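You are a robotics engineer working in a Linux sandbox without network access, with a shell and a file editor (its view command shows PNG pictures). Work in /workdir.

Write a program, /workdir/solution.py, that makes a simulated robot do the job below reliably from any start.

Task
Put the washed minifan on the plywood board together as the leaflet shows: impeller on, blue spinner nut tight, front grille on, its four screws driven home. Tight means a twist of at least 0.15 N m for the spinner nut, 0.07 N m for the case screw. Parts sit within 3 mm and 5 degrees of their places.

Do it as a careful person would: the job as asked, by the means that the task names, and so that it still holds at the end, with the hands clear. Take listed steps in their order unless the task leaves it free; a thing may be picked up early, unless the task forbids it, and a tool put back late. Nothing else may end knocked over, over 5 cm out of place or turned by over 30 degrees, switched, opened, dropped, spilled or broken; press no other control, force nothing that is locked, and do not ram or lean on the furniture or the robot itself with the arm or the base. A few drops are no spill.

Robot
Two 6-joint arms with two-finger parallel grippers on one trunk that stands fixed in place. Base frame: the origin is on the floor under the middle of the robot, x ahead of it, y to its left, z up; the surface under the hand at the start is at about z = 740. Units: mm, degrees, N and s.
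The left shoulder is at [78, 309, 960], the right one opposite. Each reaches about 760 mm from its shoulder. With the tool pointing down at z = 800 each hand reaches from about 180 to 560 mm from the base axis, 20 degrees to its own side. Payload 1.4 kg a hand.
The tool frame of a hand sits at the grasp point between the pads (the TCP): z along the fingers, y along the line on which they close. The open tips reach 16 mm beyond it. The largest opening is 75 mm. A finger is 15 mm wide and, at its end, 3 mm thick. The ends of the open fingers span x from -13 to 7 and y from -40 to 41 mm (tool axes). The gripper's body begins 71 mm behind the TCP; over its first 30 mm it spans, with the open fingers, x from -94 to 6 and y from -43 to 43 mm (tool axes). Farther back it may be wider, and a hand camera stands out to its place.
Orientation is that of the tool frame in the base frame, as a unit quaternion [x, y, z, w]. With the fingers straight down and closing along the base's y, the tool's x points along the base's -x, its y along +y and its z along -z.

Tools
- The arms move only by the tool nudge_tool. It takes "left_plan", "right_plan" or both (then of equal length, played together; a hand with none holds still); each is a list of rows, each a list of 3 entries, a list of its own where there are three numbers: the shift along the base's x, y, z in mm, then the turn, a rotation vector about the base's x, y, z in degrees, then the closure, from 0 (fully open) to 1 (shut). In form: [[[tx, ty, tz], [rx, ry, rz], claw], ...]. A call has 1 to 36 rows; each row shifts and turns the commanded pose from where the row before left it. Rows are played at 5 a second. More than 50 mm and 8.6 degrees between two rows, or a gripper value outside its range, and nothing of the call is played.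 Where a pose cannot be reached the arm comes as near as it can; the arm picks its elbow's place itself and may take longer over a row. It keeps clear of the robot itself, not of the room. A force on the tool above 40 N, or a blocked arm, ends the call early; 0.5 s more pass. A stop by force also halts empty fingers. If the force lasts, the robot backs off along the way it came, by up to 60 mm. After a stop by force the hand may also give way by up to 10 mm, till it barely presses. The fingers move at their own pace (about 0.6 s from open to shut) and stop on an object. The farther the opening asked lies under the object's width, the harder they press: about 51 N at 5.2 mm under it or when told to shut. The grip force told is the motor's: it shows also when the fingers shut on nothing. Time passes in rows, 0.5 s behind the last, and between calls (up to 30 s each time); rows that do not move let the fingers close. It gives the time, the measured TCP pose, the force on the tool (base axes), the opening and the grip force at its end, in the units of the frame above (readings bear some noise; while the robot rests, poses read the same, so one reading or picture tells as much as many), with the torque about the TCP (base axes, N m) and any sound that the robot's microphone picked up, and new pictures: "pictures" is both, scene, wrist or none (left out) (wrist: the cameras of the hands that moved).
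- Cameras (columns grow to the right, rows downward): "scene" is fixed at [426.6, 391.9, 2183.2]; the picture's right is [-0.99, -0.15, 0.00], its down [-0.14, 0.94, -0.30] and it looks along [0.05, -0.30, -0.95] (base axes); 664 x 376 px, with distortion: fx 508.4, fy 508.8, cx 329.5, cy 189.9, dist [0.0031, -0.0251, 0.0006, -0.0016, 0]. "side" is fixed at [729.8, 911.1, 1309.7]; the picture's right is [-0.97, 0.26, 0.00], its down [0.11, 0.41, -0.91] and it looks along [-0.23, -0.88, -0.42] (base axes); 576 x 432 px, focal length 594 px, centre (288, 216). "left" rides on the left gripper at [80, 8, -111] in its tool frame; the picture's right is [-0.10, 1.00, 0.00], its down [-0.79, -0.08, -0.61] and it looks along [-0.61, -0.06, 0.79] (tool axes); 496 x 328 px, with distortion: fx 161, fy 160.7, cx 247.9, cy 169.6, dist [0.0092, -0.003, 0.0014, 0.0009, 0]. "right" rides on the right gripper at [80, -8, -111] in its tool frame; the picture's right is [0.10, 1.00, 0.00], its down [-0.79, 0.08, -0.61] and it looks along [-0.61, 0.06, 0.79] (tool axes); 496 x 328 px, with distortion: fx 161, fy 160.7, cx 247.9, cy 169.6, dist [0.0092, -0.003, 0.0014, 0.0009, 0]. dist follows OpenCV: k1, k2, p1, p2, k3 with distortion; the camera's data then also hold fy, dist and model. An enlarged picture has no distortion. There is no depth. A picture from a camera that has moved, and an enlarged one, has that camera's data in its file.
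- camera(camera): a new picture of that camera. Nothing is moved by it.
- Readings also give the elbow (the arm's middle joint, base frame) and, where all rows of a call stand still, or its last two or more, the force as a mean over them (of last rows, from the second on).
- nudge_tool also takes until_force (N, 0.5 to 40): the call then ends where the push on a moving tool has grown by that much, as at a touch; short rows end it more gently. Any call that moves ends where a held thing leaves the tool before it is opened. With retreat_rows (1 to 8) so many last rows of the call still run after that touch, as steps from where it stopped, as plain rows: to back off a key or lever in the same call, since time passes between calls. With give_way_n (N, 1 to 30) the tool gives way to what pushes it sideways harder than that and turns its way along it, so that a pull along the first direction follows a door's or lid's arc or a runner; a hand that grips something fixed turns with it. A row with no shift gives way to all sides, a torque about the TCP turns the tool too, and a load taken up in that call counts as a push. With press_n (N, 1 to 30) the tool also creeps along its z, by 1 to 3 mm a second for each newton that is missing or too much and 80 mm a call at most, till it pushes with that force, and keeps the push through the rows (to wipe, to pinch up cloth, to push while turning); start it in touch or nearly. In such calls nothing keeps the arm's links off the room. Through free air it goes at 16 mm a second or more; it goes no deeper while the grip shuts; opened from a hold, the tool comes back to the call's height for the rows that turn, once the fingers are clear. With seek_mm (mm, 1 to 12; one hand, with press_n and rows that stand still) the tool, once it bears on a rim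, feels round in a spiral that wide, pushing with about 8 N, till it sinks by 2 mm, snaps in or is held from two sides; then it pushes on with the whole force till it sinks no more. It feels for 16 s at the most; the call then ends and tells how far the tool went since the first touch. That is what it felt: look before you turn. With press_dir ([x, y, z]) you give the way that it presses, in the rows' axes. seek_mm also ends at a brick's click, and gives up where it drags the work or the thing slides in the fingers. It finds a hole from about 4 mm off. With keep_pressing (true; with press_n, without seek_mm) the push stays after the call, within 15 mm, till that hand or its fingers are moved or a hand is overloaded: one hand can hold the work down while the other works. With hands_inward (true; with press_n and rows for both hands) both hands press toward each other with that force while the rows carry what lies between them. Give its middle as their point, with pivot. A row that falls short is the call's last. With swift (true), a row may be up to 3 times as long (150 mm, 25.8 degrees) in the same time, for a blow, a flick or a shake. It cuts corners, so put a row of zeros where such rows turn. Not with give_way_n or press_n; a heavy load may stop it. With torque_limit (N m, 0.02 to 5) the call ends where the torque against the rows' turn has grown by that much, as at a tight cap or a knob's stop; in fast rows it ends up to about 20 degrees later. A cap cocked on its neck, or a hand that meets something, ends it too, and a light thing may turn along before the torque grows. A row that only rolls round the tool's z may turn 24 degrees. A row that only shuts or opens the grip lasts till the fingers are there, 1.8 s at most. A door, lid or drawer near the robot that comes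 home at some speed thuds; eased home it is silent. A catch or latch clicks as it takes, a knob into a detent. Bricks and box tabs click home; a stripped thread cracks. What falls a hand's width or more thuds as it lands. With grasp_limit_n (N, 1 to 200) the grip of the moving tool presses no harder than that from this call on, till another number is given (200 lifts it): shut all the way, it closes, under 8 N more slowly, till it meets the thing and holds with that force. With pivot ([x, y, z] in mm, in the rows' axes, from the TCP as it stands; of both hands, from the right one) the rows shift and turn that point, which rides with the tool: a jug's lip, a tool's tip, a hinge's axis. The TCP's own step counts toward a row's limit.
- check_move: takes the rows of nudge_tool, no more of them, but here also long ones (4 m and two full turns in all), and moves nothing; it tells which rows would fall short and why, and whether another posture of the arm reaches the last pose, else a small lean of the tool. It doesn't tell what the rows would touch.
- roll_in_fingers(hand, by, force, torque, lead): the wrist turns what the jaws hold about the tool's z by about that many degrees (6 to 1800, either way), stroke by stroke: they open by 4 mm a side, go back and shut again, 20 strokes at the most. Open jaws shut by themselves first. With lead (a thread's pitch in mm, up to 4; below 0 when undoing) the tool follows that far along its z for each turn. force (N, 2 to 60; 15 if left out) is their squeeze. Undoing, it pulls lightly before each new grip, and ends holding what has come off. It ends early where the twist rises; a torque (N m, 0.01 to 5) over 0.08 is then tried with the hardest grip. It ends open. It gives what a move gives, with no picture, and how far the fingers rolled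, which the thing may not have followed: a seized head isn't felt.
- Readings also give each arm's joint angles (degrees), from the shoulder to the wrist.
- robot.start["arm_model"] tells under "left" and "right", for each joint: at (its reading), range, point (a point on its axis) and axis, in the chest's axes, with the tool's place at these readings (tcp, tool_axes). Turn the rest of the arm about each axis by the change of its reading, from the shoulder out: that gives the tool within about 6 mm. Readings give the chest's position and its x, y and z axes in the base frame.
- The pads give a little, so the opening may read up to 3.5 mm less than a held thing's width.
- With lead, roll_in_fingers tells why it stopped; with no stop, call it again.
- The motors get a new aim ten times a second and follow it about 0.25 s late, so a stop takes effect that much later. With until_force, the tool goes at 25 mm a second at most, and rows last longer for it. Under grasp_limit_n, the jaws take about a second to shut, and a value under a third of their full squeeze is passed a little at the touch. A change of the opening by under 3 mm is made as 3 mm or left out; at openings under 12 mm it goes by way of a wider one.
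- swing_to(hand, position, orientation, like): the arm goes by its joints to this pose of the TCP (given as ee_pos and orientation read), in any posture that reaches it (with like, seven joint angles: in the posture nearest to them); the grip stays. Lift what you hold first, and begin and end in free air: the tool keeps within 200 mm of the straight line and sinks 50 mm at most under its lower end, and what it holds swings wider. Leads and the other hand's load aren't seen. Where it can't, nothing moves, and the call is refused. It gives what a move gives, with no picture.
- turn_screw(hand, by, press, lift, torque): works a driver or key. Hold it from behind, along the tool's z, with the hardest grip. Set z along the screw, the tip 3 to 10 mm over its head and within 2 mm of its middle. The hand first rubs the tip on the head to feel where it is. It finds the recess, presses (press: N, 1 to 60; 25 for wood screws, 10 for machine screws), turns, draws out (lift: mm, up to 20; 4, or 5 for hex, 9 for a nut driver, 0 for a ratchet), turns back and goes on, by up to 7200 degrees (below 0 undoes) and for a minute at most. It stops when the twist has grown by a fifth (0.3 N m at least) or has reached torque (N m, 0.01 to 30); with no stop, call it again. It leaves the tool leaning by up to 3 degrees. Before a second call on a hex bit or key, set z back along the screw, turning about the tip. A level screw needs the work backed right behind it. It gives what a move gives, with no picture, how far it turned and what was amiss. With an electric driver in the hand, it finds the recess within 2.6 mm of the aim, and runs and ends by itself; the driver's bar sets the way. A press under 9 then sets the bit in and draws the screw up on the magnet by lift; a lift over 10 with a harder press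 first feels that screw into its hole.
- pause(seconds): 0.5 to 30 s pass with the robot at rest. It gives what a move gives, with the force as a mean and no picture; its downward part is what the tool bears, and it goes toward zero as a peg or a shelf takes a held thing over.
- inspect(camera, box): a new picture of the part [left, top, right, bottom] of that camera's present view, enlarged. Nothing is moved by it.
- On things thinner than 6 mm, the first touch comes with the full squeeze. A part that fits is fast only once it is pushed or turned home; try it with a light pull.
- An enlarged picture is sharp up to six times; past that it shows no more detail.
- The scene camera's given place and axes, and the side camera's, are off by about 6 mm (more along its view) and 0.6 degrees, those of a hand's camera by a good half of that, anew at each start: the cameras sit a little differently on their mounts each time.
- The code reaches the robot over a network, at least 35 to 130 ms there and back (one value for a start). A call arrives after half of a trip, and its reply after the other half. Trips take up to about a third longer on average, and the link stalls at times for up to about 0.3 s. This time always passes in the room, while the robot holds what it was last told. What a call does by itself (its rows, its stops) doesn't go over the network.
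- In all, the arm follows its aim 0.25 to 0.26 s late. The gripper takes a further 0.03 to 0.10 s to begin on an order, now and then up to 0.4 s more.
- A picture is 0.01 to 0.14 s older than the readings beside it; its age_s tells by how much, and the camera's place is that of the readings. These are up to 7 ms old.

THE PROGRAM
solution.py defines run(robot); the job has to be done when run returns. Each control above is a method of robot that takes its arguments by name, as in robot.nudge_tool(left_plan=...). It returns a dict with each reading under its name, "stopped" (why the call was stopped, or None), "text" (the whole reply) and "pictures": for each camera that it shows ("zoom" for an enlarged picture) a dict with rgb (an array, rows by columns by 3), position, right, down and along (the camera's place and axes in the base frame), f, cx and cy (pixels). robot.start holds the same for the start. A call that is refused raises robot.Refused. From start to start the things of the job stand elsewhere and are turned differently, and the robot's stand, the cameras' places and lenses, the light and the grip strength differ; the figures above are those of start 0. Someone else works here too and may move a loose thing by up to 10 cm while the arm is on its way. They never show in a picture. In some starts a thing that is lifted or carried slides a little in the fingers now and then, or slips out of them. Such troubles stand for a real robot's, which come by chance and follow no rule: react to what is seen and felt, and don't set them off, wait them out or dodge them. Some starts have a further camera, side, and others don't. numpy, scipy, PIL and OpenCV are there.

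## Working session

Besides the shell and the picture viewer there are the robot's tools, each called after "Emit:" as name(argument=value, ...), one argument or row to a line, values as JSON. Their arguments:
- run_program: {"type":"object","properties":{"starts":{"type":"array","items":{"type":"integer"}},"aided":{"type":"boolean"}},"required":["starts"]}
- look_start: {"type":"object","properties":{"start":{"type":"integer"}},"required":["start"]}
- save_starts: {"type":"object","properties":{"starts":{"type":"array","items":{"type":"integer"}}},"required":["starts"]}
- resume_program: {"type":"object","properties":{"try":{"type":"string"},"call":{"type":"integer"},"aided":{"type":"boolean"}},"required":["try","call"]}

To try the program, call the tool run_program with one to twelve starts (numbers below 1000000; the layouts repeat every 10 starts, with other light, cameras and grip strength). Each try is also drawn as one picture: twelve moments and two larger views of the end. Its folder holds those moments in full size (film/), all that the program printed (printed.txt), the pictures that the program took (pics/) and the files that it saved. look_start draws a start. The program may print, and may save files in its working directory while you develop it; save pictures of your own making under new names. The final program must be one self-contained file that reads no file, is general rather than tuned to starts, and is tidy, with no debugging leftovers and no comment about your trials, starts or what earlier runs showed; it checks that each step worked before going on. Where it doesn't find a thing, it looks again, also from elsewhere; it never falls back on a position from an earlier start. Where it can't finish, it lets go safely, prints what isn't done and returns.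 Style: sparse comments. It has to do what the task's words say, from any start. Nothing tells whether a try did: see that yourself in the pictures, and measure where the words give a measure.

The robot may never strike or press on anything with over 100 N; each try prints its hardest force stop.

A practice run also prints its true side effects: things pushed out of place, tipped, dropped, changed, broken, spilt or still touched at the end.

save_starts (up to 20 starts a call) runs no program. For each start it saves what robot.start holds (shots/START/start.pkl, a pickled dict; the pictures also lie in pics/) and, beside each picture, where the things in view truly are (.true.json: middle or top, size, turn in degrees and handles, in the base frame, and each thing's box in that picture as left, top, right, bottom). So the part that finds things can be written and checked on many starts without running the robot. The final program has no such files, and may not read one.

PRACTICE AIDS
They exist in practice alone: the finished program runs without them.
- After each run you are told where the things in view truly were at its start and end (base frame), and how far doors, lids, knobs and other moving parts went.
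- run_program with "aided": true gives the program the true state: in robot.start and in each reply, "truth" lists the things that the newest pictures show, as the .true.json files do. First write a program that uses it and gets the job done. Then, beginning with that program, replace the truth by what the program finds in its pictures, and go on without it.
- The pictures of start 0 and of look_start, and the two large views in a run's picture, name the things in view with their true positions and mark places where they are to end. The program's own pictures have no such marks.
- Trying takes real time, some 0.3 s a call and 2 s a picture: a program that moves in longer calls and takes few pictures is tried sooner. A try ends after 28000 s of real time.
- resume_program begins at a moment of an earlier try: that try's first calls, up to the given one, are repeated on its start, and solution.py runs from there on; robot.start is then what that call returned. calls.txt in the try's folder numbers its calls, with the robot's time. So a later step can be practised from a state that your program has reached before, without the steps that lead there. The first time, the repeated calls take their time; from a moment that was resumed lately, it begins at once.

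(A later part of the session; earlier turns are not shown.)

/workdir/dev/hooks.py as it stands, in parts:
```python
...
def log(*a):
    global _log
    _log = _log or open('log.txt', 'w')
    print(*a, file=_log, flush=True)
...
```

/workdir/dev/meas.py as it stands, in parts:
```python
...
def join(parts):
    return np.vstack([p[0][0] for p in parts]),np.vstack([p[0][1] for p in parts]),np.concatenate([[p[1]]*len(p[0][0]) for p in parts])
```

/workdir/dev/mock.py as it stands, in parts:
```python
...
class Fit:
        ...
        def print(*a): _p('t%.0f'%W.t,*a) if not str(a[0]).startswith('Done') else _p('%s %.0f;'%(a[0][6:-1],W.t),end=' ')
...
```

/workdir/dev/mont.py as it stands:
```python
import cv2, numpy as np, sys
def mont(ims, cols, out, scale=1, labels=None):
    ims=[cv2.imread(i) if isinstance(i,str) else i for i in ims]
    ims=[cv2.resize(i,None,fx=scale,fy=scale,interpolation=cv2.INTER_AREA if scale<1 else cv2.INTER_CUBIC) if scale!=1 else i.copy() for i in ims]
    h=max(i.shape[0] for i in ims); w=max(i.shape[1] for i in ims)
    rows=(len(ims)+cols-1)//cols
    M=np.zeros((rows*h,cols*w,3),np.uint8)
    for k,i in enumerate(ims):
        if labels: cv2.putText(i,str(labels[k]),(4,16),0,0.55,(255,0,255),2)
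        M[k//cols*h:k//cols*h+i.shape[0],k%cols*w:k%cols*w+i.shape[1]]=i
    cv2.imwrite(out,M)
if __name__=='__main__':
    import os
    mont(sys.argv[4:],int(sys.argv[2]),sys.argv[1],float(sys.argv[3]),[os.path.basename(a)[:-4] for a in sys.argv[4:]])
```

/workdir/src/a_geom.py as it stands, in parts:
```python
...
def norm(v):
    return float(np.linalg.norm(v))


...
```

```bash
cd /workdir; cat dev/mk.sh dev/watch.py dev/e40.py dev/e41.py; cat dev/t93.py; cat dev/w.py dev/lg.py
```

```text
#!/bin/bash
cd /workdir; cat src/*.py dev/hooks.py "$@" > solution.py; python3 -m py_compile solution.py
def wrapf(name, show, owner=None):
    f = getattr(owner, name) if owner else globals()[name]
    def g(*a, **k):
        try: r = f(*a, **k)
        except Failed as e: log('>>', name, 'FAILED', e); raise
        try: log('>>', name, *show(r, *a, **k))
        except Exception as e: log('>> showerr', name, repr(e))
        return r
    g.__name__ = name
    setattr(owner, name, g) if owner else globals().__setitem__(name, g)
LAST = {}
_getattr = Spy.__getattr__
def _ga(s, k):
    f = _getattr(s, k)
    if k not in ('inspect', 'camera'): return f
    def g(**kw):
        o = f(**kw); LAST.update(truth(o)); return o
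    return g
Spy.__getattr__ = _ga
def tr(*names): return [(n[:9], [(t['centre'], t['yaw'], t['tilt']) for t in LAST.get(n, [])]) for n in names]
def trs(p): return [(t['centre'], t['yaw'], t['tilt']) for t in LAST.get('case screw', []) if norm((np.array(t['centre']) - p)[:2]) < 25]
TRUE = {'impeller': 'fan impeller', 'spinner nut': 'spinner nut', 'grille': 'front grille', 'screw': 'case screw', 'screwdriver': 'cross screwdriver'}
now = lambda h: 't%.0f' % h.robot.last.get('time', h.reply['time'])
wrapf('slide_board', lambda r, h, way: (now(h), way, h.board[:3, 3], heading(h.board[:3, 0]), tr('motor cage')))
wrapf('calibrate', lambda r, h: (now(h), h.side, h.bias, h.board[:3, 3], tr('motor cage')))
wrapf('search', lambda r, h, p, *f: (now(h), p.name, at(r, p.middle), 'on board', at(inv(h.board) @ r, p.middle), heading(r[:3, 2]), tr(TRUE[p.name])))
wrapf('take', lambda r, h, p, *a: (now(h), p.name, r, h.gap, h.load and h.load.held[:3, 3]))
wrapf('set_on', lambda r, s, *a: (now(s.hand), s.part.name, r, s.place(), 'tilt', between((s.hand.pose @ s.held)[:3, 2], Z)), Load)
wrapf('in_hand', lambda r, s: (s.part.name, r, s.held[:3, 3], s.held[:3, 2]), Load)
wrapf('lay', lambda r, s, *a: (now(s.hand), s.part.name), Load)
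wrapf('draw_tight', lambda r, s, *a: (now(s.hand), r, s.swing(), s.hand.twist, s.place()), Load)
wrapf('run_nut_down', lambda r, s: (now(s.hand), r, s.place()))
wrapf('on_shaft', lambda r, h, p, z: (now(h), p.name, r[1], r[0] is not None and offset(h.board @ shift(z=z), r[0]), tr(TRUE[p.name], 'motor cage')))
wrapf('on_cage', lambda r, h: (now(h), r[1], r[0] is not None and offset(h.board, r[0]), tr('front grille', 'motor cage')))
wrapf('find_heads', lambda r, h: (now(h), [(None if t is None else t - k, trs(at(h.board, k))) for k, t in (h.shot() and r).items()]))
wrapf('aim', lambda r, s: (now(s.hand), s.hole[:2], 'top %.2f spot %.2f' % (s.top[2], s.spot[2]), s.place(), 'tilt %.1f' % between(s.tip()[:3, 2], Z), s.held[:3, 3], trs(at(s.hand.board, s.hole))), Drive)
wrapf('sight_tip', lambda r, s: (r and (r[1] - s.spot, r[2][:3, 3] - r[1] - s.place()), trs(at(s.hand.board, s.hole))), Drive)
wrapf('land', lambda r, s: (now(s.hand), s.place(), s.hand.force[2], s.hand.twist), Drive)
wrapf('turn', lambda r, s, *a, **k: ('%.0f' % s.swing(), s.place(), 'leads', s.leads, 'tip %.2f' % (s.hand.moment @ s.hand.pose[:3, 1]), 'tw', s.hand.twist, s.hand.force[2], s.hand.gap, s.hand.reply[s.hand.side + '_grasp_force']), Drive)
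def rel(s):
    c = (LAST.get('motor cage') or LAST.get('front grille'))[0]; y = heading(s.hand.board[:3, 0]); B = pose((*c['centre'][:2], 841), rot(Z * (y + wrap(c['yaw'] - y, 90))))
    return [(at(inv(B), t['centre']) - s.hole, t['yaw'], t['tilt']) for t in LAST.get('case screw', []) if norm((at(inv(B), t['centre']) - s.hole)[:2]) < 25]
wrapf('find_tip', lambda r, s, h, fan: (h.side, r and (r[0], r[1][:3, 3] - s.spot, r[1][:3, 2]), 'arm', s.place(), 'TRUE', rel(s)), Insertion)
wrapf('correct', lambda r, s, *a: ('%.2f' % r, s.place(), s.held[:3, 3], s.held[:3, 2]), Guided)
wrapf('hover', lambda r, s, *a: (now(s.hand), s.place()), Insertion)
wrapf('feel_in', lambda r, s, *a: (now(s.hand), s.place(), s.hand.force), Insertion)
_feel = Insertion.feel_in
def _lfeel(s, *a):
    s.hand.shot(at(s.frame, s.spot), 20)
    try: log('>> landed', s.place(), s.hand.force, rel(s))
    except Exception: log('>> landed', s.place(), s.hand.force)
    return _feel(s, *a)
Insertion.feel_in = _lfeel
wrapf('set_in', lambda r, s: (now(s.hand), r, s.hole[:2], s.place(), s.hand.force, s.hand.shot() and rel(s)), Insertion)
wrapf('stand_screw', lambda r, h, e, hole: (now(h), r, h.shot() and trs(at(h.board, hole))))
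wrapf('strokes', lambda r, s, n: (now(s.hand), r), Drive)
wrapf('drive_screw', lambda r, h, e, hole: (now(h), hole, trs(at(h.board, hole))))
for _k in ('draw_board', 'put_impeller', 'put_nut', 'put_grille', 'put_screws', 'drive_screws', 'return_driver', 'return_board'):
    wrapf(_k, lambda r, *h: (now(h[0]), 'call', h[0].robot.n))
_run = run
_run = run
_travel = Hand.travel
def _dtravel(s, goal, height=80, gap=None):
    if s.robot.last.get('time', 0) > LIMIT[0]: LIMIT[0] += 300; raise s.robot.Refused('time')
    return _travel(s, goal, height, gap)
Hand.travel = _dtravel
_ground = Ground.__init__
def _kground(s, shot, frame, z, *a):
    _ground(s, shot, frame, z, *a); _n[0] += 1; keep(shot, 'g%03d_%d' % (_n[0], z))
Ground.__init__ = _kground
LIMIT = [2750]
def run(robot):
    _run(Spy(robot))
_run = run
DROPS = {}
_travel = Hand.travel
RNG = [None]
def _dtravel(s, goal, height=80, gap=None):
    rng = RNG[0]
    if s.robot.last.get('time', 0) > LIMIT[0]: LIMIT[0] += 200; raise s.robot.Refused('time')
    if s.load and DROPS.get(s.load.part.name) and sys._getframe(1).f_code.co_name != 'lay':
        DROPS[s.load.part.name] -= 1; part = s.load.part
        s.aim = s.reading; r = s.route(goal, height); where = [at(inv(s.board) @ T @ s.load.held, part.middle) for T in r]
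        R = {'screw': 8, 'spinner nut': 18, 'impeller': 75, 'grille': 115}[part.name]
        ok = [k for k, p in enumerate(where) if norm(p[:2]) > 105 + R and np.linalg.norm((HOLES - p)[:, :2], axis=1).min() > 26 + R] or [0]
        k = ok[int(len(ok) * rng.random() ** .6)]; T = r[k] @ pose(R=rot(rng.normal(0, 5, 3)))
        rows, s.aim = s.rows(r[:k] + [T], (30, 8)); rows = rows[:36]
        for j in range(max(len(rows) - 1, 0), len(rows)): rows[j] = [rows[j][0], rows[j][1], 1 - (part.width + 12) / 75]
        s.take(s.robot.nudge_tool(**{s.side + '_plan': rows})); s.aim = s.reading; s.move(gap=0, rest=3)
        snap(s, 'drop_%d' % s.robot.n, None, 0)
        log('>> DROPPED', part.name, where[k], [(at(inv(s.board), t['centre']), t['tilt']) for t in LAST.get(TRUE[part.name], []) if part.name != 'screw' or t['centre'][2] < 771 or t['tilt'] > 10])
        return 'left the tool'
    return _travel(s, goal, height, gap)
Hand.travel = _dtravel
_ground = Ground.__init__
def _kground(s, shot, frame, z, *a):
    _ground(s, shot, frame, z, *a); _n[0] += 1; keep(shot, 'g%03d_%d' % (_n[0], z))
Ground.__init__ = _kground
LIMIT = [1000]
def run(robot):
    robot = Spy(robot); RNG[0] = np.random.default_rng(int(abs(sum(robot.start['pictures']['scene']['position'])) * 10))
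    left, right = Hand(robot, "left"), Hand(robot, "right")
    def attempt(f, *a):
        try: f(*a); return True
        except Failed as e: print('failed', f.__name__, e); return False
    def nuts():
        calibrate(left)
        for _ in range(5):
            DROPS['spinner nut'] = 1; load = pick(left, NUT, (-45, 45)); load.set_on(12, 4, -3.5, NUT_START, 45); load.lay()
        search(left, NUT)
    def screw(hole, holder):
        DROPS['screw'] = 2; put_screw(right, left, np.array(hole), iter([holder]))
    try:
        draw_board(left, right)
        DROPS['impeller'] = 2; attempt(put_impeller, right); empty(right); right.park()
        attempt(nuts); empty(left)
        DROPS['grille'] = 1
        if attempt(put_grille, left, right):
            inspect_fan(right)
            for hole, holder in zip(farthest_first(right, HOLES), farthest_first(right, HOLDERS)):
                attempt(screw, hole, holder); empty(right)
    except robot.Refused as e: print('refused', e)
    DROPS.clear(); empty(left); left.park(); empty(right); attempt(return_board, right); right.park()
import re,sys,glob
for f in sorted(glob.glob('runs/%s_*/log.txt'%sys.argv[1])):
    out=[]; n=0
    num=lambda s:','.join('%d'%round(float(x)) for x in s.replace(',',' ').split())
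    for l in open(f):
        m=re.match(r'#(\d+)',l)
        if m: n=int(m[1])
        if l.startswith('>> DROPPED screw'): out.append('\n  #%d DROP(%s)'%(n,num(re.search(r'\[(.*?)\]',l)[1])))
        elif re.match(r'>> search t\d+ screw ',l): m=re.search(r'on board \[(.*?)\] (\S+)',l); out.append('S(%s;%d)'%(num(m[1]),float(m[2])))
        elif l.startswith('>> search FAILED'): out.append('NOTFOUND')
        elif re.match(r'>> take t\d+ screw ',l): w=l.split(); out.append(('T%s'%w[5] if w[4]=='True' else 'x%d'%n))
        elif re.match(r'>> stand_screw',l) and 'True' in l: out.append('STOOD')
        elif re.match(r'>> hover',l): out.append('h' if 'FAILED' not in l else 'hFAIL')
        elif 'passed its limit' in l: out.append('FORCE#%d'%n)
        elif 'left the tool' in l and 'travel' in l and '_dtravel' not in l: out.append('SLIP#%d'%n)
    print(f[5:16],' '.join(out))
import sys,re
# w.py RUN from to [names]  -> watch lines
f=f'/workdir/runs/{sys.argv[1]}/log.txt'; a,b=sys.argv[2:4]; names=sys.argv[4].split(',') if len(sys.argv)>4 else None; on=a=='-'; n=0
for l in open(f):
    m=re.match(r'#(\d+)',l)
    if m: n=int(m[1])
    w=l.split()
    if on and (l.startswith('>>') and (not names or w[1] in names) or m and 'stopped' in l and 'torque' not in l or names and re.sub(r'f\d+_','f_',w[0]) in names):
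        l=re.sub(r'(\d\.\d)\d+',r'\1',l) if not l.startswith('  ') else l
        print(n,re.sub(r'\.0\b','',re.sub(r'\[ +','[',re.sub(r' +',' ',l.rstrip())))[:330].replace('>> ',''))
    if l.startswith('>> '+a): on=True
    if l.startswith('>> '+b): break
import sys,re
f=sys.argv[1]; f=f if f.endswith('.txt') else f'/workdir/runs/{f}/log.txt'
a=int(sys.argv[2]) if len(sys.argv)>2 else 0; b=int(sys.argv[3]) if len(sys.argv)>3 else 10**9
skip=sys.argv[4].split(',') if len(sys.argv)>4 else []
n=a if a==0 else -1
for l in open(f):
    m=re.match(r'#(\d+) (\S+)',l)
    if m: n=int(m[1])
    if a<=n<=b and not (m and (m[2] in skip or '#' in skip) and 'stopped' not in l and 'reach' not in l and 'sound' not in l):
        l=re.sub(r'\[ +','[',re.sub(r' +',' ',l.rstrip())); l=re.sub(r'(\d\.\d)\d+',r'\1',l) if m else l
        print(l[:260])
```

```bash
cd /workdir; cat dev/hooks.py; ls runs | tail -30; python3 dev/lg.py 040_start79 715 760
```

```text
# ======== development only
import pickle, time, sys
np.set_printoptions(precision=2, suppress=True, linewidth=190)
_log = None; _n = [0]; _t0 = time.time()
def log(*a):
    global _log
    _log = _log or open('log.txt', 'w')
    print(*a, file=_log, flush=True)
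class Spy:
    def __init__(s, r): s.r = r; s.n = 0; s.last = r.start
    def __getattr__(s, k):
        f = getattr(s.r, k)
        if not callable(f) or k == 'Refused': return f
        def g(**kw):
            o = f(**kw); s.n += 1; s.last = o
            if k == 'check_move' and 'fall short' in o['text']: log('   check', s.n, len(list(kw.values())[0]), o['text'][:170].replace('\n', ' '))
            return o
        return g
def truth(o):
    th = {}
    for t in o.get('truth', []): th.setdefault(t['name'], []).append(t)
    return th
_move = Hand.move
def _lmove(s, *a, **k):
    r = _move(s, *a, **k); o = s.reply; b = inv(s.board) @ s.pose
    log('#%d %s t%.1f %s at' % (s.robot.n, sys._getframe(1).f_code.co_name, o['time'], s.side[0]), b[:3, 3], 'err', s.reading[:3, 3] - s.aim[:3, 3], rotvec(s.reading @ inv(s.aim)),
        'F', s.force, 'M', o[s.side + '_moment'], 'gap', s.gap, o[s.side + '_grasp_force'], r or '', note(o))
    return r
Hand.move = _lmove
_fit = Fit.__init__
def _lfit(s, shot, model, guess, doubt, tries=4):
    t = time.time(); _fit(s, shot, model, guess, doubt, tries); _n[0] += 1
    name = 'f%03d_%s' % (_n[0], model.__name__.strip('<>'))
    log('   ', name, 'score %.2f n %d' % (s.score, s.count), 'off', offset(guess, s.pose), '%.1fs' % (time.time() - t))
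    pickle.dump(dict(rgb=cv2.imencode('.png', shot.rgb.astype(np.uint8))[1], free=cv2.imencode('.png', shot.free)[1], f=shot.f, centre=shot.centre, camera=shot.camera, guess=guess, doubt=doubt, tries=tries,
                     pose=s.pose, score=s.score, information=s.information, meta=getattr(shot, 'meta', None), model=model.__name__, pixel=Edges(shot, model, s.pose).pixel), open(name + '.pkl', 'wb'))
Fit.__init__ = _lfit
def keep(shot, name):
    pickle.dump(dict(rgb=cv2.imencode('.png', shot.rgb.astype(np.uint8))[1], free=cv2.imencode('.png', shot.free)[1], f=shot.f, centre=shot.centre, camera=shot.camera, meta=getattr(shot, 'meta', None)), open(name + '.pkl', 'wb'))
def true_board(o):
    t = truth(o).get('fan board'); return t and (t[0]['centre'], t[0]['yaw'])
def note(o):
    return ' | '.join(l for l in o['text'].split('\n') if not l.startswith(('left_', 'right_', 'time:', 'chest', 'truth', 'left joints', 'right joints')) and l.strip())[:330]
import base64, zlib
def checkpoint(robot, name, hands, **more):
    st = {h.side: {k: v for k, v in h.__dict__.items() if k not in ('robot', 'reply', 'wide', 'claw_')} for h in hands}
    for h in hands: st[h.side]['wide'] = (h.wide.f, h.wide.centre, h.wide.free.shape)
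    pickle.dump(dict(call=robot.n, hands=st, more=more), open('ck_%s.pkl' % name, 'wb')); log('CHECKPOINT', name, robot.n)
def restore(robot):
    d = pickle.loads(base64.b64decode(STATE)); hs = []; robot.n = d['call']
    for side in ('left', 'right'):
        h = Hand.__new__(Hand); h.__dict__.update(d['hands'][side]); h.robot = robot; f, c, sh = h.wide
        h.wide = Shot(dict(rgb=np.zeros(sh + (3,)), f=f, cx=c[0], cy=c[1]), np.eye(4)); h.reply = robot.start; hs.append(h)
    return hs[0], hs[1], d['more']
def tell(robot, *names):
    for t in robot.last.get('truth', []):
        if t['name'] in names: log('      TRUE', t['name'], t['centre'], t['yaw'], t['tilt'], t['foot_top_z'])
def snap(hand, name, point, radius):
    s = hand.shot(point, radius); keep(s, name); return s
_shot = Hand.shot
def _lshot(s, *a, **k):
    r = _shot(s, *a, **k); o = s.robot.last; z = o['pictures']['zoom']
    r.meta = dict(side=s.side, base=s.base, joints=s.joints, bias=s.bias, mount=s.mount, board=s.board, gap=s.gap, aim=s.aim, q7=s.reply[s.side + '_joint angles'], nominal=Shot(z).camera, hand=s.pose)
    return r
Hand.shot = _lshot
def which(robot):
    return {(427, 392, 2183): 0, (-199, 170, 1553): 1, (663, -369, 1670): 2, (495, -937, 1241): 3, (-372, 214, 1212): 4, (483, 953, 1227): 5, (186, 120, 1801): 6, (109, -720, 1111): 7, (-183, 270, 1545): 8, (190, -966, 1233): 9, (894, 807, 1130): 10, (702, 894, 1215): 11, (316, 79, 1820): 12, (515, -924, 1279): 13, (636, 1013, 1180): 14, (-556, -30, 1401): 15, (118, -960, 1170): 16, (244, -753, 1199): 17, (-376, 247, 1176): 18, (355, -676, 1396): 19}.get(tuple(round(x) for x in robot.start['pictures']['scene']['position']), -1)
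038_start45
038_start46
038_start47
038_start48
038_start49
038_start51
039_start13
039_start2
039_start22
039_start41
039_start45
039_start51
039_start60
039_start64
039_start66
039_start67
039_start68
039_start69
040_start70
040_start71
040_start72
040_start73
040_start74
040_start75
040_start76
040_start77
040_start78
040_start79
040_start82
040_start83
#715 release t818.0 r at [78.1 -78.9 24.8] err [0.5 -0.4 2.1 ] [0.1 -0.0 0.0] F [0.2 -0.3 -0.1] M [-0.0, 0.0, -0.0] gap 13.7 0.1
#716 release t820.0 r at [78.3 -79.5 68.5] err [-0.5 -0.2 -1.2] [-0.0 0.2 0.0] F [-1.7 -1.7 -1.1] M [-0.0, -0.0, 0.0] gap 13.7 0.0
#717 travel t824.7 l at [-467.0 -305.9 169.4] err [0.2 -1. -0.4] [0.0 -0.4 -0.1] F [0.8 -0.6 0.7] M [0.0, -0.0, 0.0] gap 75.0 0.2
>> stand_screw t825 True [([425.0, -130.0, 846.0], -47.0, 0)]
#719 travel t826.2 l at [-467.5 -306.7 169.3] err [-0.4 -0.3 -0.3] [-0.2 0.3 -0.1] F [-1.6 -0.9 -0.5] M [0.0, -0.0, 0.0] gap 75.0 0.1
#721 travel t828.4 r at [191.1 -106.6 63.6] err [0.1 -0.2 1.3] [0.1 -0.0 0.1] F [1.1 0. 1.3] M [0.0, 0.0, 0.0] gap 75.0 0.0
 f286_holders score 0.73 n 111 off [3.02 0.33 -1.66 0.18 -0.14 -0.1 ] 0.2s
#724 travel t831.4 r at [178.0 -127.3 -27.5] err [0.3 -0.1 -0.4] [-0.0 0.0 -0.0] F [-0.9 0.3 0.6] M [0.0, 0.0, 0.0] gap 37.9 0.0
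 f287_holders score 0.87 n 97 off [1.15 -0.99 -0.84 0.21 -0.15 0.03] 0.2s
#726 grip_peg t833.7 r at [175.9 -128.3 -66.6] err [0.2 0.4 -0.2] [-0.1 0.0 0.2 ] F [-0.1 -0.3 0.7] M [-0.0, 0.0, 0.0] gap 37.9 0.0
#727 grip_peg t834.7 r at [176.4 -127.9 -67.0] err [0.5 -0.0 -0.6] [-0.2 0.0 0.1] F [-0.4 -0.2 -0.1] M [-0.0, 0.0, 0.1] gap 17.4 53.5
#728 slide_board t837.1 r at [172.9 -125.4 -66.7] err [-42.7 -21.7 -7.4 ] [-5.3 9.7 -0.2] F [-9.7 -7.9 8.4] M [0.5, 0.1, -0.0] gap 17.5 53.3
#729 slide_board t838.5 r at [172.4 -124.8 -66.6 ] err [-53.4 -28.1 -9.9] [-6.8 12.3 -0.5 ] F [-8.4 -10.1 6.5] M [0.5, 0.2, -0.1] gap 17.6 52.6
#730 slide_board t839.7 r at [171.5 -124.2 -66.6] err [-63.2 -32.9 -13.6] [-8.2 14.5 -0.6] F [-12.8 -12.7 5.7] M [0.5, 0.2, -0.1] gap 17.6 53.7
#731 slide_board t840.9 r at [171.2 -123.6 -66.2] err [-73. -38.3 -17.4] [-9.3 16.9 -0.6] F [-13. -13.3 5.2] M [0.5, 0.1, -0.0] gap 17.6 53.1
#732 slide_board t842.1 r at [170.6 -122.5 -66.5] err [-82.1 -43.2 -22.4] [-10.7 19.0 -0.7] F [-18.7 -16.3 6.9] M [0.5, 0.4, -0.0] gap 17.6 52.6
#733 slide_board t843.4 r at [133.2 -77.8 -60.9] err [-41.1 -20.6 -22.1] [-5.7 9.7 0.1] F [-5. -3.7 -11.9] M [-0.2, 0.0, 0.0] gap 17.5 53.1
#734 slide_board t845.2 r at [126.1 -72.1 -65.5] err [-60.2 -34.8 -15.9] [-8.3 13.9 0.2] F [-14.5 -12.2 4.2] M [0.3, 0.1, 0.0] gap 17.6 53.2
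#735 slide_board t846.4 r at [125.1 -71.2 -65.5] err [-70.9 -42.7 -18.3] [-10.1 16.3 0.0] F [-16.2 -14.7 4.8] M [0.4, 0.3, 0.0] gap 17.6 52.9
#736 slide_board t847.6 r at [106.1 -53.2 -64.9] err [-59.2 -33.9 -22.5] [-8.5 13.7 0.4] F [-11.6 -7.1 -5.5] M [-0.1, 0.2, 0.1] gap 17.6 53.7
#737 slide_board t849.1 r at [92.6 -39.3 -64.9] err [-59.0 -37.0 -20.5] [-8.6 13.5 0.1] F [-13.9 -12.7 1.7] M [0.2, 0.1, 0.0] gap 17.6 52.7
#738 slide_board t850.5 r at [90.4 -37.9 -65.4] err [-70.8 -47.4 -20.6] [-11.3 16.8 -0.5] F [-15.7 -15.5 3. ] M [0.4, 0.2, -0.0] gap 17.8 53.0
#739 slide_board t851.8 r at [23.6 28.9 -42.1] err [0. 0. 0.] [0. 0. 0.] F [0.1 -0.7 0.1] M [-0.0, -0.0, 0.0] gap 0.0 40.5 stopped in row 3 (right hand): the held thing left the tool; the commanded pose is now the measured one stopped in row 3 (right hand): th
#740 release t852.6 r at [24.2 29.2 -42.4] err [0.1 -0.6 0.7 ] [-0. 0. 0.] F [1.3 0.8 -1.1] M [-0.0, -0.0, -0.0] gap 0.0 40.7
#741 release t853.6 r at [34.5 34.8 -42.5] err [3.4 -11.9 0.7 ] [-2.0 -0.4 -1.1] F [-0.3 -6.2 4.4] M [0.5, 0.0, 0.1] gap 37.4 0.1
#742 release t855.6 r at [36.0 35.9 0.5] err [0.7 -1.8 -1.8] [-0.4 -0.0 -0.0] F [1.6 -0.8 -1.6] M [-0.0, -0.0, -0.0] gap 37.9 0.1
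#744 travel t858.6 r at [53.7 -88.7 112.8] err [-1.5 1.8 2.1 ] [0.5 0.0 0.2] F [1. -0.7 0.2] M [0.0, -0.0, 0.0] gap 75.0 0.2
 f288_grille score 0.26 n 293 off [44.28 -44.89 3.5 0.32 0.19 12.51] 1.9s
#747 travel t862.9 r at [95.1 -58.4 102.8] err [1.0 -0.3 1.4] [-0.3 -0.2 -0.2] F [-2.7 -0.3 -1.2] M [0.0, -0.0, -0.0] gap 75.0 0.0
 f289_grille score 0.31 n 327 off [8.79 0.72 -1.79 -0.08 -0.11 1.42] 1.2s
#750 travel t867.2 r at [16.7 -120.2 89.7] err [-0.5 0.5 -1.3] [0.5 0.0 0.3] F [3.1 3.2 0.8] M [-0.0, -0.0, 0.0] gap 75.0 0.1
 f290_grille score 0.34 n 294 off [83.15 95.28 -3.44 0.08 -0.26 -0.29] 1.0s
#753 travel t870.5 r at [89.4 -131.2 161.4 ] err [0.6 -0.5 -2.6] [-0.1 -0.3 -0.2] F [0. 0.3 -0.6] M [0.0, -0.0, 0.0] gap 75.0 0.1
 f291_grille score 0.27 n 344 off [41.92 -44.88 1.22 0.16 0.06 11.93] 1.6s
>> slide_board FAILED the fan is not to be seen
>> return_board FAILED the fan is not to be seen
#755 travel t877.5 r at [550.3 -302.9 173.7] err [-0.2 -0.4 2.6] [0.0 -0.0 -0.0] F [1.5 -0.8 1.3] M [0.0, 0.0, 0.0] gap 75.0 0.1
```

```bash
cd /workdir; python3 dev/t93.py 040; cat dev/pv.py dev/vz.py
```

```text
040_start70 T7.6 
  #354 DROP(150,-68,23) S(217,-126,-78;-152) T7.8 
  #380 DROP(126,-73,45) S(172,-126,-78;-135) x408 S(218,-75,-78;-133) T8.0 hFAIL S(171,-127,-78;-138) T7.6 hFAIL x524 S(140,-56,-82;-1) T8.0 S(218,-75,-78;-167) x590 S(218,-75,-78;-144) x607 S(218,-75,-78;-167) T7.6 
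  #626 DROP(119,-52,52) S(127,-64,-83;106) T8.2 S(127,-94,-83;119) T8.4 S(198,-7,-83;112) T7.6 
  #736 DROP(133,-15,45) S(228,2,-83;103) T8.0 S(222,9,-83;120) T7.6 x829 S(224,10,-83;121) T7.6 
  #850 DROP(104,51,51) S(93,-27,-83;-29) x865 S(248,-4,-84;-30) T7.6 
  #887 DROP(164,-13,14) NOTFOUND
040_start71 T7.7 
  #342 DROP(148,-64,26) S(217,-126,-78;-125) T7.7 
  #368 DROP(122,-74,49) S(137,-65,-82;11) T7.9 S(171,-127,-78;-131) x423 S(217,-75,-78;-137) x443 S(171,-127,-78;-136) x463 S(217,-76,-78;-144) x479 S(217,-76,-78;-164) x496 S(172,-127,-78;-133) x516 S(218,-75,-78;-143) x532 T7.6 
  #545 DROP(120,-117,18) S(217,-75,-78;-152) x569 S(218,-75,-78;-144) x586 S(218,-75,-78;-136) T7.7 
  #605 DROP(120,-58,52) S(140,-43,-83;138) x640 S(-1,302,-98;-177) x663 S(137,-37,-83;-43) x691 S(137,-51,-83;-125) T7.7 S(200,18,-83;-102) T7.6 
  #760 DROP(122,47,49) S(121,-123,-82;72) T7.9 S(158,-73,-83;-21) x841 S(155,-80,-83;152) x867 S(154,-44,-82;-99) T7.7 
  #890 DROP(122,-22,45) S(259,-13,-83;80) T7.7 h h hFAIL
040_start72 T7.7 
  #356 DROP(147,-39,36) S(221,-75,-78;-139) x380 S(221,-75,-78;-138) x397 S(154,-43,-78;18) T7.7 
  #421 DROP(123,-10,52) S(222,-125,-78;-134) x446 S(175,-124,-78;-166) x463 S(175,-125,-77;-93) x479 S(174,-124,-78;-119) x497 S(174,-124,-78;-148) x514 S(174,-124,-78;-144) x532 S(174,-124,-78;-168) x550 S(174,-125,-78;-135) x568 T7.7 
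  #583 DROP(164,20,21) S(174,-125,-78;-90) T7.7 
  #609 DROP(114,30,52) S(170,12,-78;58) T7.7 h STOOD x665 S(222,-125,-78;-158) T7.7 
  #686 DROP(155,-89,5) S(113,-12,-83;99) T7.9 S(263,-15,-83;94) T7.7 
  #748 DROP(128,-9,46) S(114,-24,-85;-29) x783 S(160,-110,-82;159) T8.1 S(264,-12,-83;119) T7.7 h h h h h
040_start73 T7.5 
  #346 DROP(145,-42,38) S(219,-124,-78;-119) x370 S(219,-124,-78;-101) x391 S(219,-123,-78;-127) x408 S(173,-124,-78;-100) x425 S(219,-124,-78;-125) x442 S(219,-124,-78;-122) x460 S(220,-124,-78;-124) x479 S(220,-78,-78;-111) x495 T7.8 
  #509 DROP(123,46,52) S(218,-129,-77;-68) T7.5 
  #539 DROP(170,-65,1) S(173,-128,-77;-85) T7.8 hFAIL S(171,-125,-77;9) T7.5 h STOOD x657 S(148,-47,-82;41) x685 S(146,-45,-82;37) x710 S(176,-38,-82;53) x750 S(144,-45,-82;34) x775 S(121,43,-82;73) T7.8 S(264,44,-83;73) T7.8 
  #826 DROP(192,49,18) S(204,44,-83;84) T7.8 S(101,98,-82;-69) T8.1 S(260,46,-83;78) T7.5 
  #924 DROP(222,52,2) S(175,-41,-82;66) x966 S(170,-39,-82;64) T7.8
040_start74 T7.8 
  #308 DROP(134,-64,42) S(217,-128,-78;-147) x332 S(217,-128,-78;-159) x350 S(218,-128,-77;-163) FORCE#361 FORCE#362 x365 S(218,-77,-78;-167) x383 S(218,-128,-78;-157) FORCE#394 x399 S(217,-129,-77;-174) FORCE#410 FORCE#411 T7.4 
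  #417 DROP(186,-112,-20) S(201,-116,-77;47) T7.8 h STOOD T7.8 
  #490 DROP(107,-118,29) S(219,-76,-78;-169) x514 S(114,-123,-77;56) T7.8 
  #534 DROP(34,-111,52) S(218,-76,-78;-175) T8.0 h h h h STOOD x648 S(138,-55,-83;-11) T7.8 S(229,0,-84;-9) T7.8 
  #704 DROP(188,27,-18) S(178,44,-83;-2) T7.8 S(247,-3,-83;-4) T7.6 
  #772 DROP(114,68,51) S(37,-109,-77;51) S(72,119,-84;136) x805 S(37,-109,-77;105) S(37,-109,-78;41) S(37,-109,-78;18) NOTFOUND
040_start75 T7.8 
  #368 DROP(112,-46,52) S(217,-126,-78;-128) FORCE#386 FORCE#387 T7.4 
  #393 DROP(127,-75,42) S(172,-126,-78;-126) x418 S(219,-74,-78;-135) x443 S(219,-75,-78;-143) x460 S(116,-51,-77;-8) S(172,-126,-78;-135) x487 S(172,-126,-78;-127) x504 S(172,-125,-78;-132) x520 S(172,-126,-78;-123) x538 T7.8 
  #551 DROP(83,-110,52) S(87,-110,-77;-5) S(219,-75,-78;-154) x580 S(219,-75,-78;-120) x596 S(87,-110,-77;22) S(219,-74,-78;-139) T7.8 
  #620 DROP(118,-79,48) S(116,-50,-77;10) T7.8 h STOOD x684 S(88,-110,-77;-14) S(88,-111,-78;-40) S(88,-110,-78;-28) S(88,-110,-77;-31) S(88,-110,-77;-43) S(88,-110,-77;-33) S(87,-110,-77;-38) S(87,-110,-77;-30) x735 S(100,-83,-83;41)
040_start76 T7.6 
  #340 DROP(164,-67,7) S(220,-123,-78;-153) T7.8 
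  #369 DROP(206,-116,-28) S(220,-74,-78;-156) x393 S(174,-123,-78;-149) x412 S(174,-123,-78;-144) x431 S(220,-74,-78;-162) x447 S(219,-74,-78;-142) x468 S(174,-124,-78;-154) T7.6 hFAIL S(221,-73,-78;-145) x551 S(221,-74,-78;-148) x568 S(221,-73,-78;-162) x586 S(221,-73,-78;-152) x605 S(206,-116,-83;16) T7.8 S(258,-11,-84;43) T7.6 T7.6 
  #691 DROP(193,-62,-20) S(258,-11,-83;39) T7.6 
  #717 DROP(120,5,48) S(101,62,-84;162) x732 S(207,-50,-83;8) T7.6 
  #757 DROP(118,48,50) S(102,61,-83;162) x772 S(101,62,-83;163)
040_start77 T7.6 
  #355 DROP(155,-55,22) S(174,-124,-78;-139) x379 S(219,-125,-78;-154) x396 S(219,-124,-78;178) x412 S(219,-124,-78;-162) x429 S(219,-124,-78;-160) x446 S(219,-124,-78;-146) x466 S(219,-125,-78;-165) x483 S(219,-124,-78;-166) x500 T7.6 
  #514 DROP(182,-19,0) S(220,-124,-78;-162) x538 S(219,-124,-78;-149) T7.6 
  #556 DROP(181,-63,-2) S(174,-125,-78;-161) x582 S(173,-125,-78;-150) x599 S(173,-124,-78;-143) x616 S(174,-124,-78;-145) x635 S(173,-125,-78;-150) x653 S(174,-124,-78;-147) x670 S(173,-124,-78;-155) T7.6 hFAIL S(171,-118,-83;11) x750 S(208,-59,-83;94) T7.8 S(185,-12,-84;-11) T7.8 S(259,-14,-83;94) T7.8 h
040_start78 T7.7 
  #344 DROP(148,-67,25) S(172,-127,-78;-144) x371 S(218,-75,-78;-148) x391 S(217,-126,-78;-122) FORCE#406 T7.4 
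  #417 DROP(189,-98,-12) S(173,-127,-78;-147) x441 S(218,-76,-78;-159) x461 S(172,-127,-78;-123) x477 S(218,-76,-78;-157) x495 S(172,-127,-78;-99) x513 S(172,-127,-78;-143) x530 S(172,-126,-78;-116) x546 S(172,-126,-78;-125) x562 T7.7 
  #577 DROP(66,-111,52) S(218,-76,-78;-157) x601 S(218,-76,-78;-153) x617 S(218,-75,-78;179) x633 S(218,-76,-78;-151) T7.7 
  #651 DROP(108,-55,52) S(159,-61,-82;-73) T7.7 S(249,-83,-83;65) x712 S(69,-115,-77;53) S(69,-116,-77;44) S(69,-115,-77;36) S(69,-115,-77;43) S(251,-83,-82;64) x752 S(252,-83,-82;65) x772 S(69,-115,-78;16) x781 S(86,-41,-83;-164) x790 S(69,-115,-77;37) T8.3 
  #812 DROP(75,-113,51) S(86,-41,-83;-164)
040_start79 T7.7 
  #333 DROP(139,-32,49) S(145,-35,-77;12) T7.6 
  #361 DROP(136,-27,52) S(222,-72,-78;-152) x385 S(146,-34,-77;20) T7.6 h STOOD T7.7 
  #437 DROP(107,60,52) S(175,-124,-78;-144) T7.8 
  #463 DROP(116,-20,52) S(221,-123,-78;-151) x486 S(112,60,-77;68) S(91,-30,-77;-143) S(91,-31,-77;-121) S(111,61,-77;81) S(91,-31,-78;144) S(90,-31,-78;120) S(91,-30,-77;141) x536 S(112,60,-77;74) S(91,-30,-77;167) S(91,-30,-78;134) S(218,-125,-77;-110) x577 S(111,60,-77;69) S(90,-30,-78;-71) S(90,-31,-78;-113) S(91,-31,-77;155) T7.7 
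  #614 DROP(138,-85,25) S(112,61,-77;84) S(90,-30,-78;121) S(112,60,-77;83) S(91,-31,-77;164) S(152,-88,-77;-4) T7.7 
  #667 DROP(136,-84,28) S(91,-30,-77;-163) S(138,-87,-77;20) T7.7 h STOOD
040_start82 T7.7 
  #348 DROP(130,-16,52) S(174,-124,-78;-125) x372 S(134,-22,-78;14) T7.6 
  #396 DROP(133,-23,52) S(174,-125,-78;-120) x422 S(134,-23,-78;52) T7.7 h STOOD T7.7 
  #488 DROP(112,62,52) S(115,51,-83;128) T7.9 S(261,61,-83;88) T8.1 S(175,-124,-78;-145) x576 S(174,-124,-78;-123) T7.7 
  #596 DROP(136,-16,52) S(222,-124,-78;-119) T7.7 h STOOD x654 S(150,258,-97;111) x666 S(275,16,-82;91) T7.7 
  #688 DROP(277,12,6) S(143,-18,-82;31) T7.9 S(257,-15,-83;79) T7.7 
  #746 DROP(156,-8,23) S(279,10,-83;105) T7.7 h STOOD
040_start83 T7.6 
  #283 DROP(157,-54,20) S(219,-124,-77;-101) x307 S(219,-125,-78;-97) x323 S(221,-74,-78;-108) x339 S(173,-124,-78;-92) x357 S(219,-124,-78;-103) x374 S(221,-74,-78;-144) x391 S(219,-124,-78;-101) x408 S(221,-74,-78;-115) x424 T7.6 
  #437 DROP(221,-79,-32) S(219,-125,-78;-106) x460 S(219,-125,-78;-103) T7.6 
  #479 DROP(131,23,52) S(221,-74,-78;-106) T7.9 hFAIL S(158,-60,-77;2) T7.6 h STOOD T7.6 
  #595 DROP(134,-100,19) S(233,-38,-82;119) T7.9 S(259,-15,-83;112) T7.6 
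  #669 DROP(119,-9,47) S(155,-115,-82;-145) T7.9 S(260,-15,-83;-108) T7.6 h STOOD x764 S(95,-11,-84;107)
exec(open('/workdir/dev/vz.py').read())
cols,s=int(sys.argv[1]),float(sys.argv[2]); mont([picture(f,s,dots=not os.environ.get('RAW')) for f in sys.argv[3:]],cols,'/workdir/v/a.png')
import sys,json,pickle,glob,os,time
sys.path.insert(0,'/workdir/dev')
from mont import mont
for f in sorted(glob.glob('/workdir/src/*.py')): exec(compile(open(f).read(),f,'exec'))
np.set_printoptions(precision=2,suppress=True,linewidth=170)
def overlay(shot,items,s=1.5,gamma=1):
    im=np.ascontiguousarray((255*(shot.rgb[...,::-1]/255)**gamma).astype(np.uint8)); im[shot.free==0]//=2
    im=cv2.resize(im,None,fx=s,fy=s,interpolation=cv2.INTER_CUBIC)
    for (model,T),col in zip(items,[(255,0,255),(255,255,0),(0,0,255)]):
        for u,v in (Edges(shot,model,T).pixel+.5)*s-.5: cv2.circle(im,(int(u*16),int(v*16)),14,col,-1,cv2.LINE_AA,4)
    return im
def marks(shot,model,T,s=3,gamma=1,crop=None,tone=None):
    im=np.ascontiguousarray((255*(shot.rgb[...,::-1]/255)**gamma).astype(np.uint8))
    if tone: im=cv2.cvtColor(cv2.normalize(shot.tone(tone),None,0,255,cv2.NORM_MINMAX).astype(np.uint8),cv2.COLOR_GRAY2BGR)
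    im[shot.free==0]//=2
    im=cv2.resize(im,None,fx=s,fy=s,interpolation=cv2.INTER_CUBIC); e=Edges(shot,model,T)
    if len(e.points)<1: return im
    a,f,g=e.nearest(shot,2)
    for (u,v),k,w in zip((e.pixel+.5)*s-.5,f,a): cv2.circle(im,(int(u*16),int(v*16)),20,(0,0,255) if not k else (0,200,0) if abs(w)<.8 else (255,0,255),-1,cv2.LINE_AA,4)
    if crop is not None:
        lo=np.maximum((e.pixel.min(0)-crop)*s,0).astype(int); hi=((e.pixel.max(0)+crop)*s).astype(int); im=im[lo[1]:hi[1],lo[0]:hi[0]]
    return np.ascontiguousarray(im)
def diagnose(items,model,reach=2.5):
    """items: (shot,T). per call site in the model: share found, median offset px and mm"""
    import inspect, collections
    acc=collections.defaultdict(list)
    for shot,T in items:
        o=Outline(at(inv(T),shot.camera[:3,3])); sites=[]; add=o.add
        def spy(*a,**k):
            f=sys._getframe(1)
            while 'b_vision' in f.f_code.co_filename: f=f.f_back
            sites.append((f.f_code.co_filename,f.f_lineno)); add(*a,**k)
        o.add=spy; model(o)
        for site,part in zip(sites,o.parts):
            if len(part[0])==0: continue
            e=Edges(shot,lambda q:q.parts.append(part),T)
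            if len(e.points)==0: continue
            a,f,g=e.nearest(shot,reach); d=shot.local(at(T,e.points))[:,2]/shot.f
            acc[site]+=list(zip(a,f,g,a*d))
    import linecache
    for site,v in sorted(acc.items()):
        v=np.array(v); k=v[:,1]>0
        if k.any(): print('%4d found %.2f px %5.2f mm %5.2f mad %.2f con %.2f |'%(len(v),k.mean(),np.median(v[k,0]),np.median(v[k,3]),np.median(abs(v[k,0]-np.median(v[k,0]))),np.median(v[k,2])),linecache.getline(*site).strip()[:80])
def load(f):
    d=pickle.load(open(f,'rb')); s=Shot(dict(rgb=cv2.imdecode(d['rgb'],1),f=d['f'],cx=d['centre'][0],cy=d['centre'][1]),d['camera']); s.free=cv2.imdecode(d['free'],0); return s,d
def picture(f,s=1,gamma=.8,dots=True):
    shot,d=load(f); im=np.ascontiguousarray((255*(shot.rgb[...,::-1]/255)**gamma).astype(np.uint8))
    im=cv2.resize(im,None,fx=s,fy=s,interpolation=cv2.INTER_CUBIC if s>=1 else cv2.INTER_AREA)
    if dots:
        for u,v in (d.get('pixel',np.zeros((0,2)))+.5)*s-.5: cv2.circle(im,(int(u*16),int(v*16)),12,(255,0,255),-1,cv2.LINE_AA,4)
    cv2.putText(im,f.split('start')[-1][:-4]+' %.2f'%d.get('score',0),(4,14),0,.45,(255,255,0),1,cv2.LINE_AA)
    return im
def hand_from(meta, fan=None):
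    h=Hand.__new__(Hand); h.side=meta['side']; h.base=meta['base']; h.joints=meta['joints']; h.bias=meta['bias']; h.mount=meta['mount']; h.board=meta['board']; h.gap=meta['gap']; h.aim=meta['aim']
    h.fan=fan or grille; h.load=None; h.homes={}; h.can=lambda *g: min(map(h.room,g))>=2
    return h
```

```bash
cd /workdir; cat > dev/t94.py <<'E'
import re,sys,glob,numpy as np
np.set_printoptions(precision=0,suppress=True,linewidth=200)
for run in sys.argv[1:]:
  for f in sorted(glob.glob('runs/%s_*/log.txt'%run)):
    cur=[]; last=None; out=[]
    for l in open(f):
        m=re.match(r'#(\d+) (\S+) t\S+ . at \[(.*?)\] err \[(.*?)\] \[(.*?)\] F \[(.*?)\]',l)
        if not m: continue
        v=[np.array(m[k].split(),float) for k in (3,4,5,6)]
        if m[2]=='slide_board': cur.append(v)
        else:
            if cur:
                c=np.array(cur); way=c[-1,0]-last[0]
                out.append('%s n%d err%d Fh%d Fz%d..%d dz%d step%d'%(way[:2],len(c),np.linalg.norm(c[:,1],axis=1).max(),np.linalg.norm(c[:,3,:2],axis=1).max(),c[:,3,2].min(),c[:,3,2].max(),(c[:,0,2]-last[0][2]).max(), np.linalg.norm(np.diff(np.vstack([last[0],c[:,0]]),axis=0),axis=1).max()))
                cur=[]
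            last=v
    print(f[5:16],' | '.join(out))
E
python3 dev/t94.py 038 039 040
```

```text
038_start24 [155. -38.] n7 err68 Fh16 Fz-1..0 dz0 step30 | [-145.   54.] n7 err65 Fh21 Fz-4..6 dz0 step29
038_start40 [101. -30.] n5 err57 Fh14 Fz-2..0 dz0 step26 | [12.  3.] n3 err52 Fh11 Fz-2..0 dz0 step4 | [-99.  29.] n5 err78 Fh18 Fz-4..6 dz1 step42
038_start41 [115. -16.] n6 err63 Fh14 Fz0..1 dz0 step28 | [-110.   23.] n5 err68 Fh16 Fz-9..2 dz2 step39
038_start42 [ 71. -91.] n6 err60 Fh16 Fz0..0 dz0 step25 | [-68.  79.] n5 err75 Fh22 Fz-2..8 dz1 step45
038_start43 [ 156. -115.] n8 err63 Fh16 Fz-2..0 dz0 step31 | [-151.  110.] n8 err81 Fh21 Fz-12..7 dz3 step46
038_start44 [152. -37.] n7 err70 Fh14 Fz0..1 dz0 step29 | [-155.   52.] n7 err67 Fh22 Fz-8..3 dz0 step32 | [8. 4.] n3 err54 Fh14 Fz0..0 dz0 step5
038_start45 [114. -11.] n5 err57 Fh12 Fz-1..1 dz0 step28 | [9. 0.] n3 err53 Fh12 Fz-1..0 dz0 step4 | [-119.   22.] n6 err75 Fh21 Fz-4..9 dz1 step37
038_start46 [ 105. -115.] n7 err61 Fh13 Fz0..3 dz0 step29 | [-121.  125.] n8 err79 Fh20 Fz-13..6 dz4 step37 | [ 13. -19.] n4 err74 Fh16 Fz0..0 dz0 step7
038_start47 [ 82. -83.] n5 err58 Fh12 Fz-1..0 dz0 step29 | [-102.  103.] n6 err96 Fh24 Fz-12..11 dz5 step68 | [ 17. -26.] n4 err72 Fh15 Fz-2..0 dz0 step12
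038_start48 [112. -28.] n5 err58 Fh13 Fz0..0 dz0 step27 | [-132.   38.] n7 err78 Fh23 Fz-14..5 dz3 step36 | [28.  5.] n3 err63 Fh13 Fz0..0 dz0 step11
038_start49 [ 100. -113.] n6 err47 Fh13 Fz-1..0 dz0 step28 | [-111.  117.] n7 err84 Fh22 Fz-11..10 dz3 step47
038_start51 [114. -18.] n5 err53 Fh13 Fz-1..0 dz0 step28 | [-131.   33.] n6 err73 Fh22 Fz-9..8 dz3 step40 | [17. 11.] n2 err47 Fh10 Fz0..0 dz0 step14
039_start13 [ 162. -124.] n8 err54 Fh13 Fz-3..1 dz0 step31 | [-174.  137.] n11 err104 Fh29 Fz-12..9 dz15 step107 | [ 13. -16.] n4 err74 Fh16 Fz0..0 dz0 step6
039_start2/ [  61. -104.] n6 err58 Fh14 Fz-1..0 dz0 step25 | [-67. 102.] n6 err77 Fh24 Fz-5..7 dz2 step36
039_start22 [  64. -120.] n6 err61 Fh15 Fz0..8 dz0 step37 | [-71. 120.] n6 err88 Fh24 Fz-13..10 dz3 step63
039_start41 [110. -16.] n5 err59 Fh13 Fz0..0 dz0 step27 | [-132.   30.] n6 err82 Fh20 Fz-12..8 dz2 step53 | [33.  1.] n4 err64 Fh14 Fz0..0 dz0 step11
039_start45 [100. -31.] n5 err60 Fh14 Fz-1..0 dz0 step27 | [13. -0.] n4 err60 Fh12 Fz0..1 dz0 step5 | [-95.  30.] n6 err78 Fh24 Fz-9..9 dz1 step39 | [19.  3.] n3 err59 Fh13 Fz0..0 dz0 step7
039_start51 [112. -18.] n5 err57 Fh14 Fz0..0 dz0 step29 | [-133.   32.] n6 err71 Fh21 Fz-12..8 dz4 step39 | [24.  5.] n3 err63 Fh14 Fz0..0 dz0 step11
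039_start60 [110.  -8.] n5 err59 Fh14 Fz-1..1 dz0 step29 | [  7. -11.] n3 err50 Fh13 Fz-1..0 dz0 step10 | [-120.   27.] n5 err64 Fh16 Fz-3..4 dz2 step41
039_start64 [149. -37.] n7 err70 Fh16 Fz-1..5 dz0 step30 | [-144.   51.] n7 err71 Fh22 Fz-6..11 dz0 step30
039_start66 [ 103. -113.] n7 err70 Fh14 Fz0..3 dz0 step31 | [-105.  108.] n7 err70 Fh20 Fz-8..8 dz1 step37
039_start67 [ 81. -77.] n6 err71 Fh16 Fz0..1 dz0 step28 | [-80.  74.] n5 err85 Fh23 Fz-12..3 dz3 step52
039_start68 [124. -19.] n7 err78 Fh17 Fz0..5 dz0 step25 | [-144.   33.] n7 err76 Fh20 Fz-12..5 dz4 step39 | [26.  5.] n3 err62 Fh15 Fz0..0 dz0 step13
039_start69 [ 109. -111.] n6 err42 Fh13 Fz-3..0 dz0 step30 | [-119.  115.] n7 err83 Fh23 Fz-11..5 dz3 step54
040_start70 [118. -11.] n9 err61 Fh14 Fz-4..0 dz0 step17 | [-116.   23.] n9 err80 Fh20 Fz-11..8 dz2 step32
040_start71 [117. -17.] n9 err63 Fh14 Fz-3..0 dz0 step18 | [-117.   30.] n9 err95 Fh20 Fz-13..8 dz7 step63
040_start72 [ 68. -90.] n9 err62 Fh16 Fz0..1 dz0 step21 | [-71.  86.] n9 err76 Fh22 Fz-11..7 dz3 step41
040_start73 [ 155. -115.] n13 err63 Fh15 Fz-2..0 dz0 step22 | [-172.  132.] n15 err100 Fh25 Fz-11..9 dz19 step102 | [ 15. -11.] n4 err64 Fh15 Fz-2..0 dz0 step7
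040_start74 [150. -39.] n12 err70 Fh16 Fz-1..0 dz0 step20 | [-143.   52.] n11 err78 Fh18 Fz-12..8 dz2 step43
040_start75 [ 98. -40.] n9 err66 Fh15 Fz-1..0 dz0 step20 | [19. 12.] n3 err49 Fh12 Fz0..0 dz0 step9 | [ 8. -1.] n3 err55 Fh12 Fz0..0 dz0 step4 | [-110.   35.] n9 err77 Fh19 Fz-7..9 dz1 step22 | [16.  3.] n4 err67 Fh13 Fz0..0 dz0 step4
040_start76 [ 104. -114.] n11 err65 Fh15 Fz-1..2 dz0 step21 | [-119.  122.] n12 err77 Fh18 Fz-14..5 dz3 step41 | [ 12. -17.] n4 err68 Fh16 Fz0..0 dz0 step6
040_start77 [ 79. -79.] n8 err53 Fh13 Fz-3..0 dz0 step18 | [-74.  72.] n8 err83 Fh22 Fz-12..5 dz5 step44
040_start78 [122. -20.] n11 err78 Fh16 Fz0..2 dz0 step17 | [-118.   30.] n9 err69 Fh19 Fz-10..7 dz2 step36
040_start79 [ 102. -114.] n11 err57 Fh14 Fz-2..0 dz0 step17 | [-153.  157.] n12 err95 Fh24 Fz-11..8 dz24 step97
040_start82 [ 72. -95.] n10 err60 Fh16 Fz0..0 dz0 step17 | [-76.  86.] n9 err67 Fh20 Fz-2..5 dz1 step23
040_start83 [ 154. -117.] n13 err57 Fh15 Fz-3..0 dz0 step20 | [-164.  122.] n15 err103 Fh25 Fz-11..8 dz10 step76 | [12. -6.] n4 err58 Fh14 Fz-2..0 dz0 step6
```

```bash
cd /workdir; ls runs/040_start79 | grep -v pkl; python3 dev/pv.py 2 1.2 runs/040_start79/f28[89]_* runs/040_start79/f29[01]_*
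```

```text
calls.txt
film
film.png
log.txt
pics
printed.txt
solution.py
```

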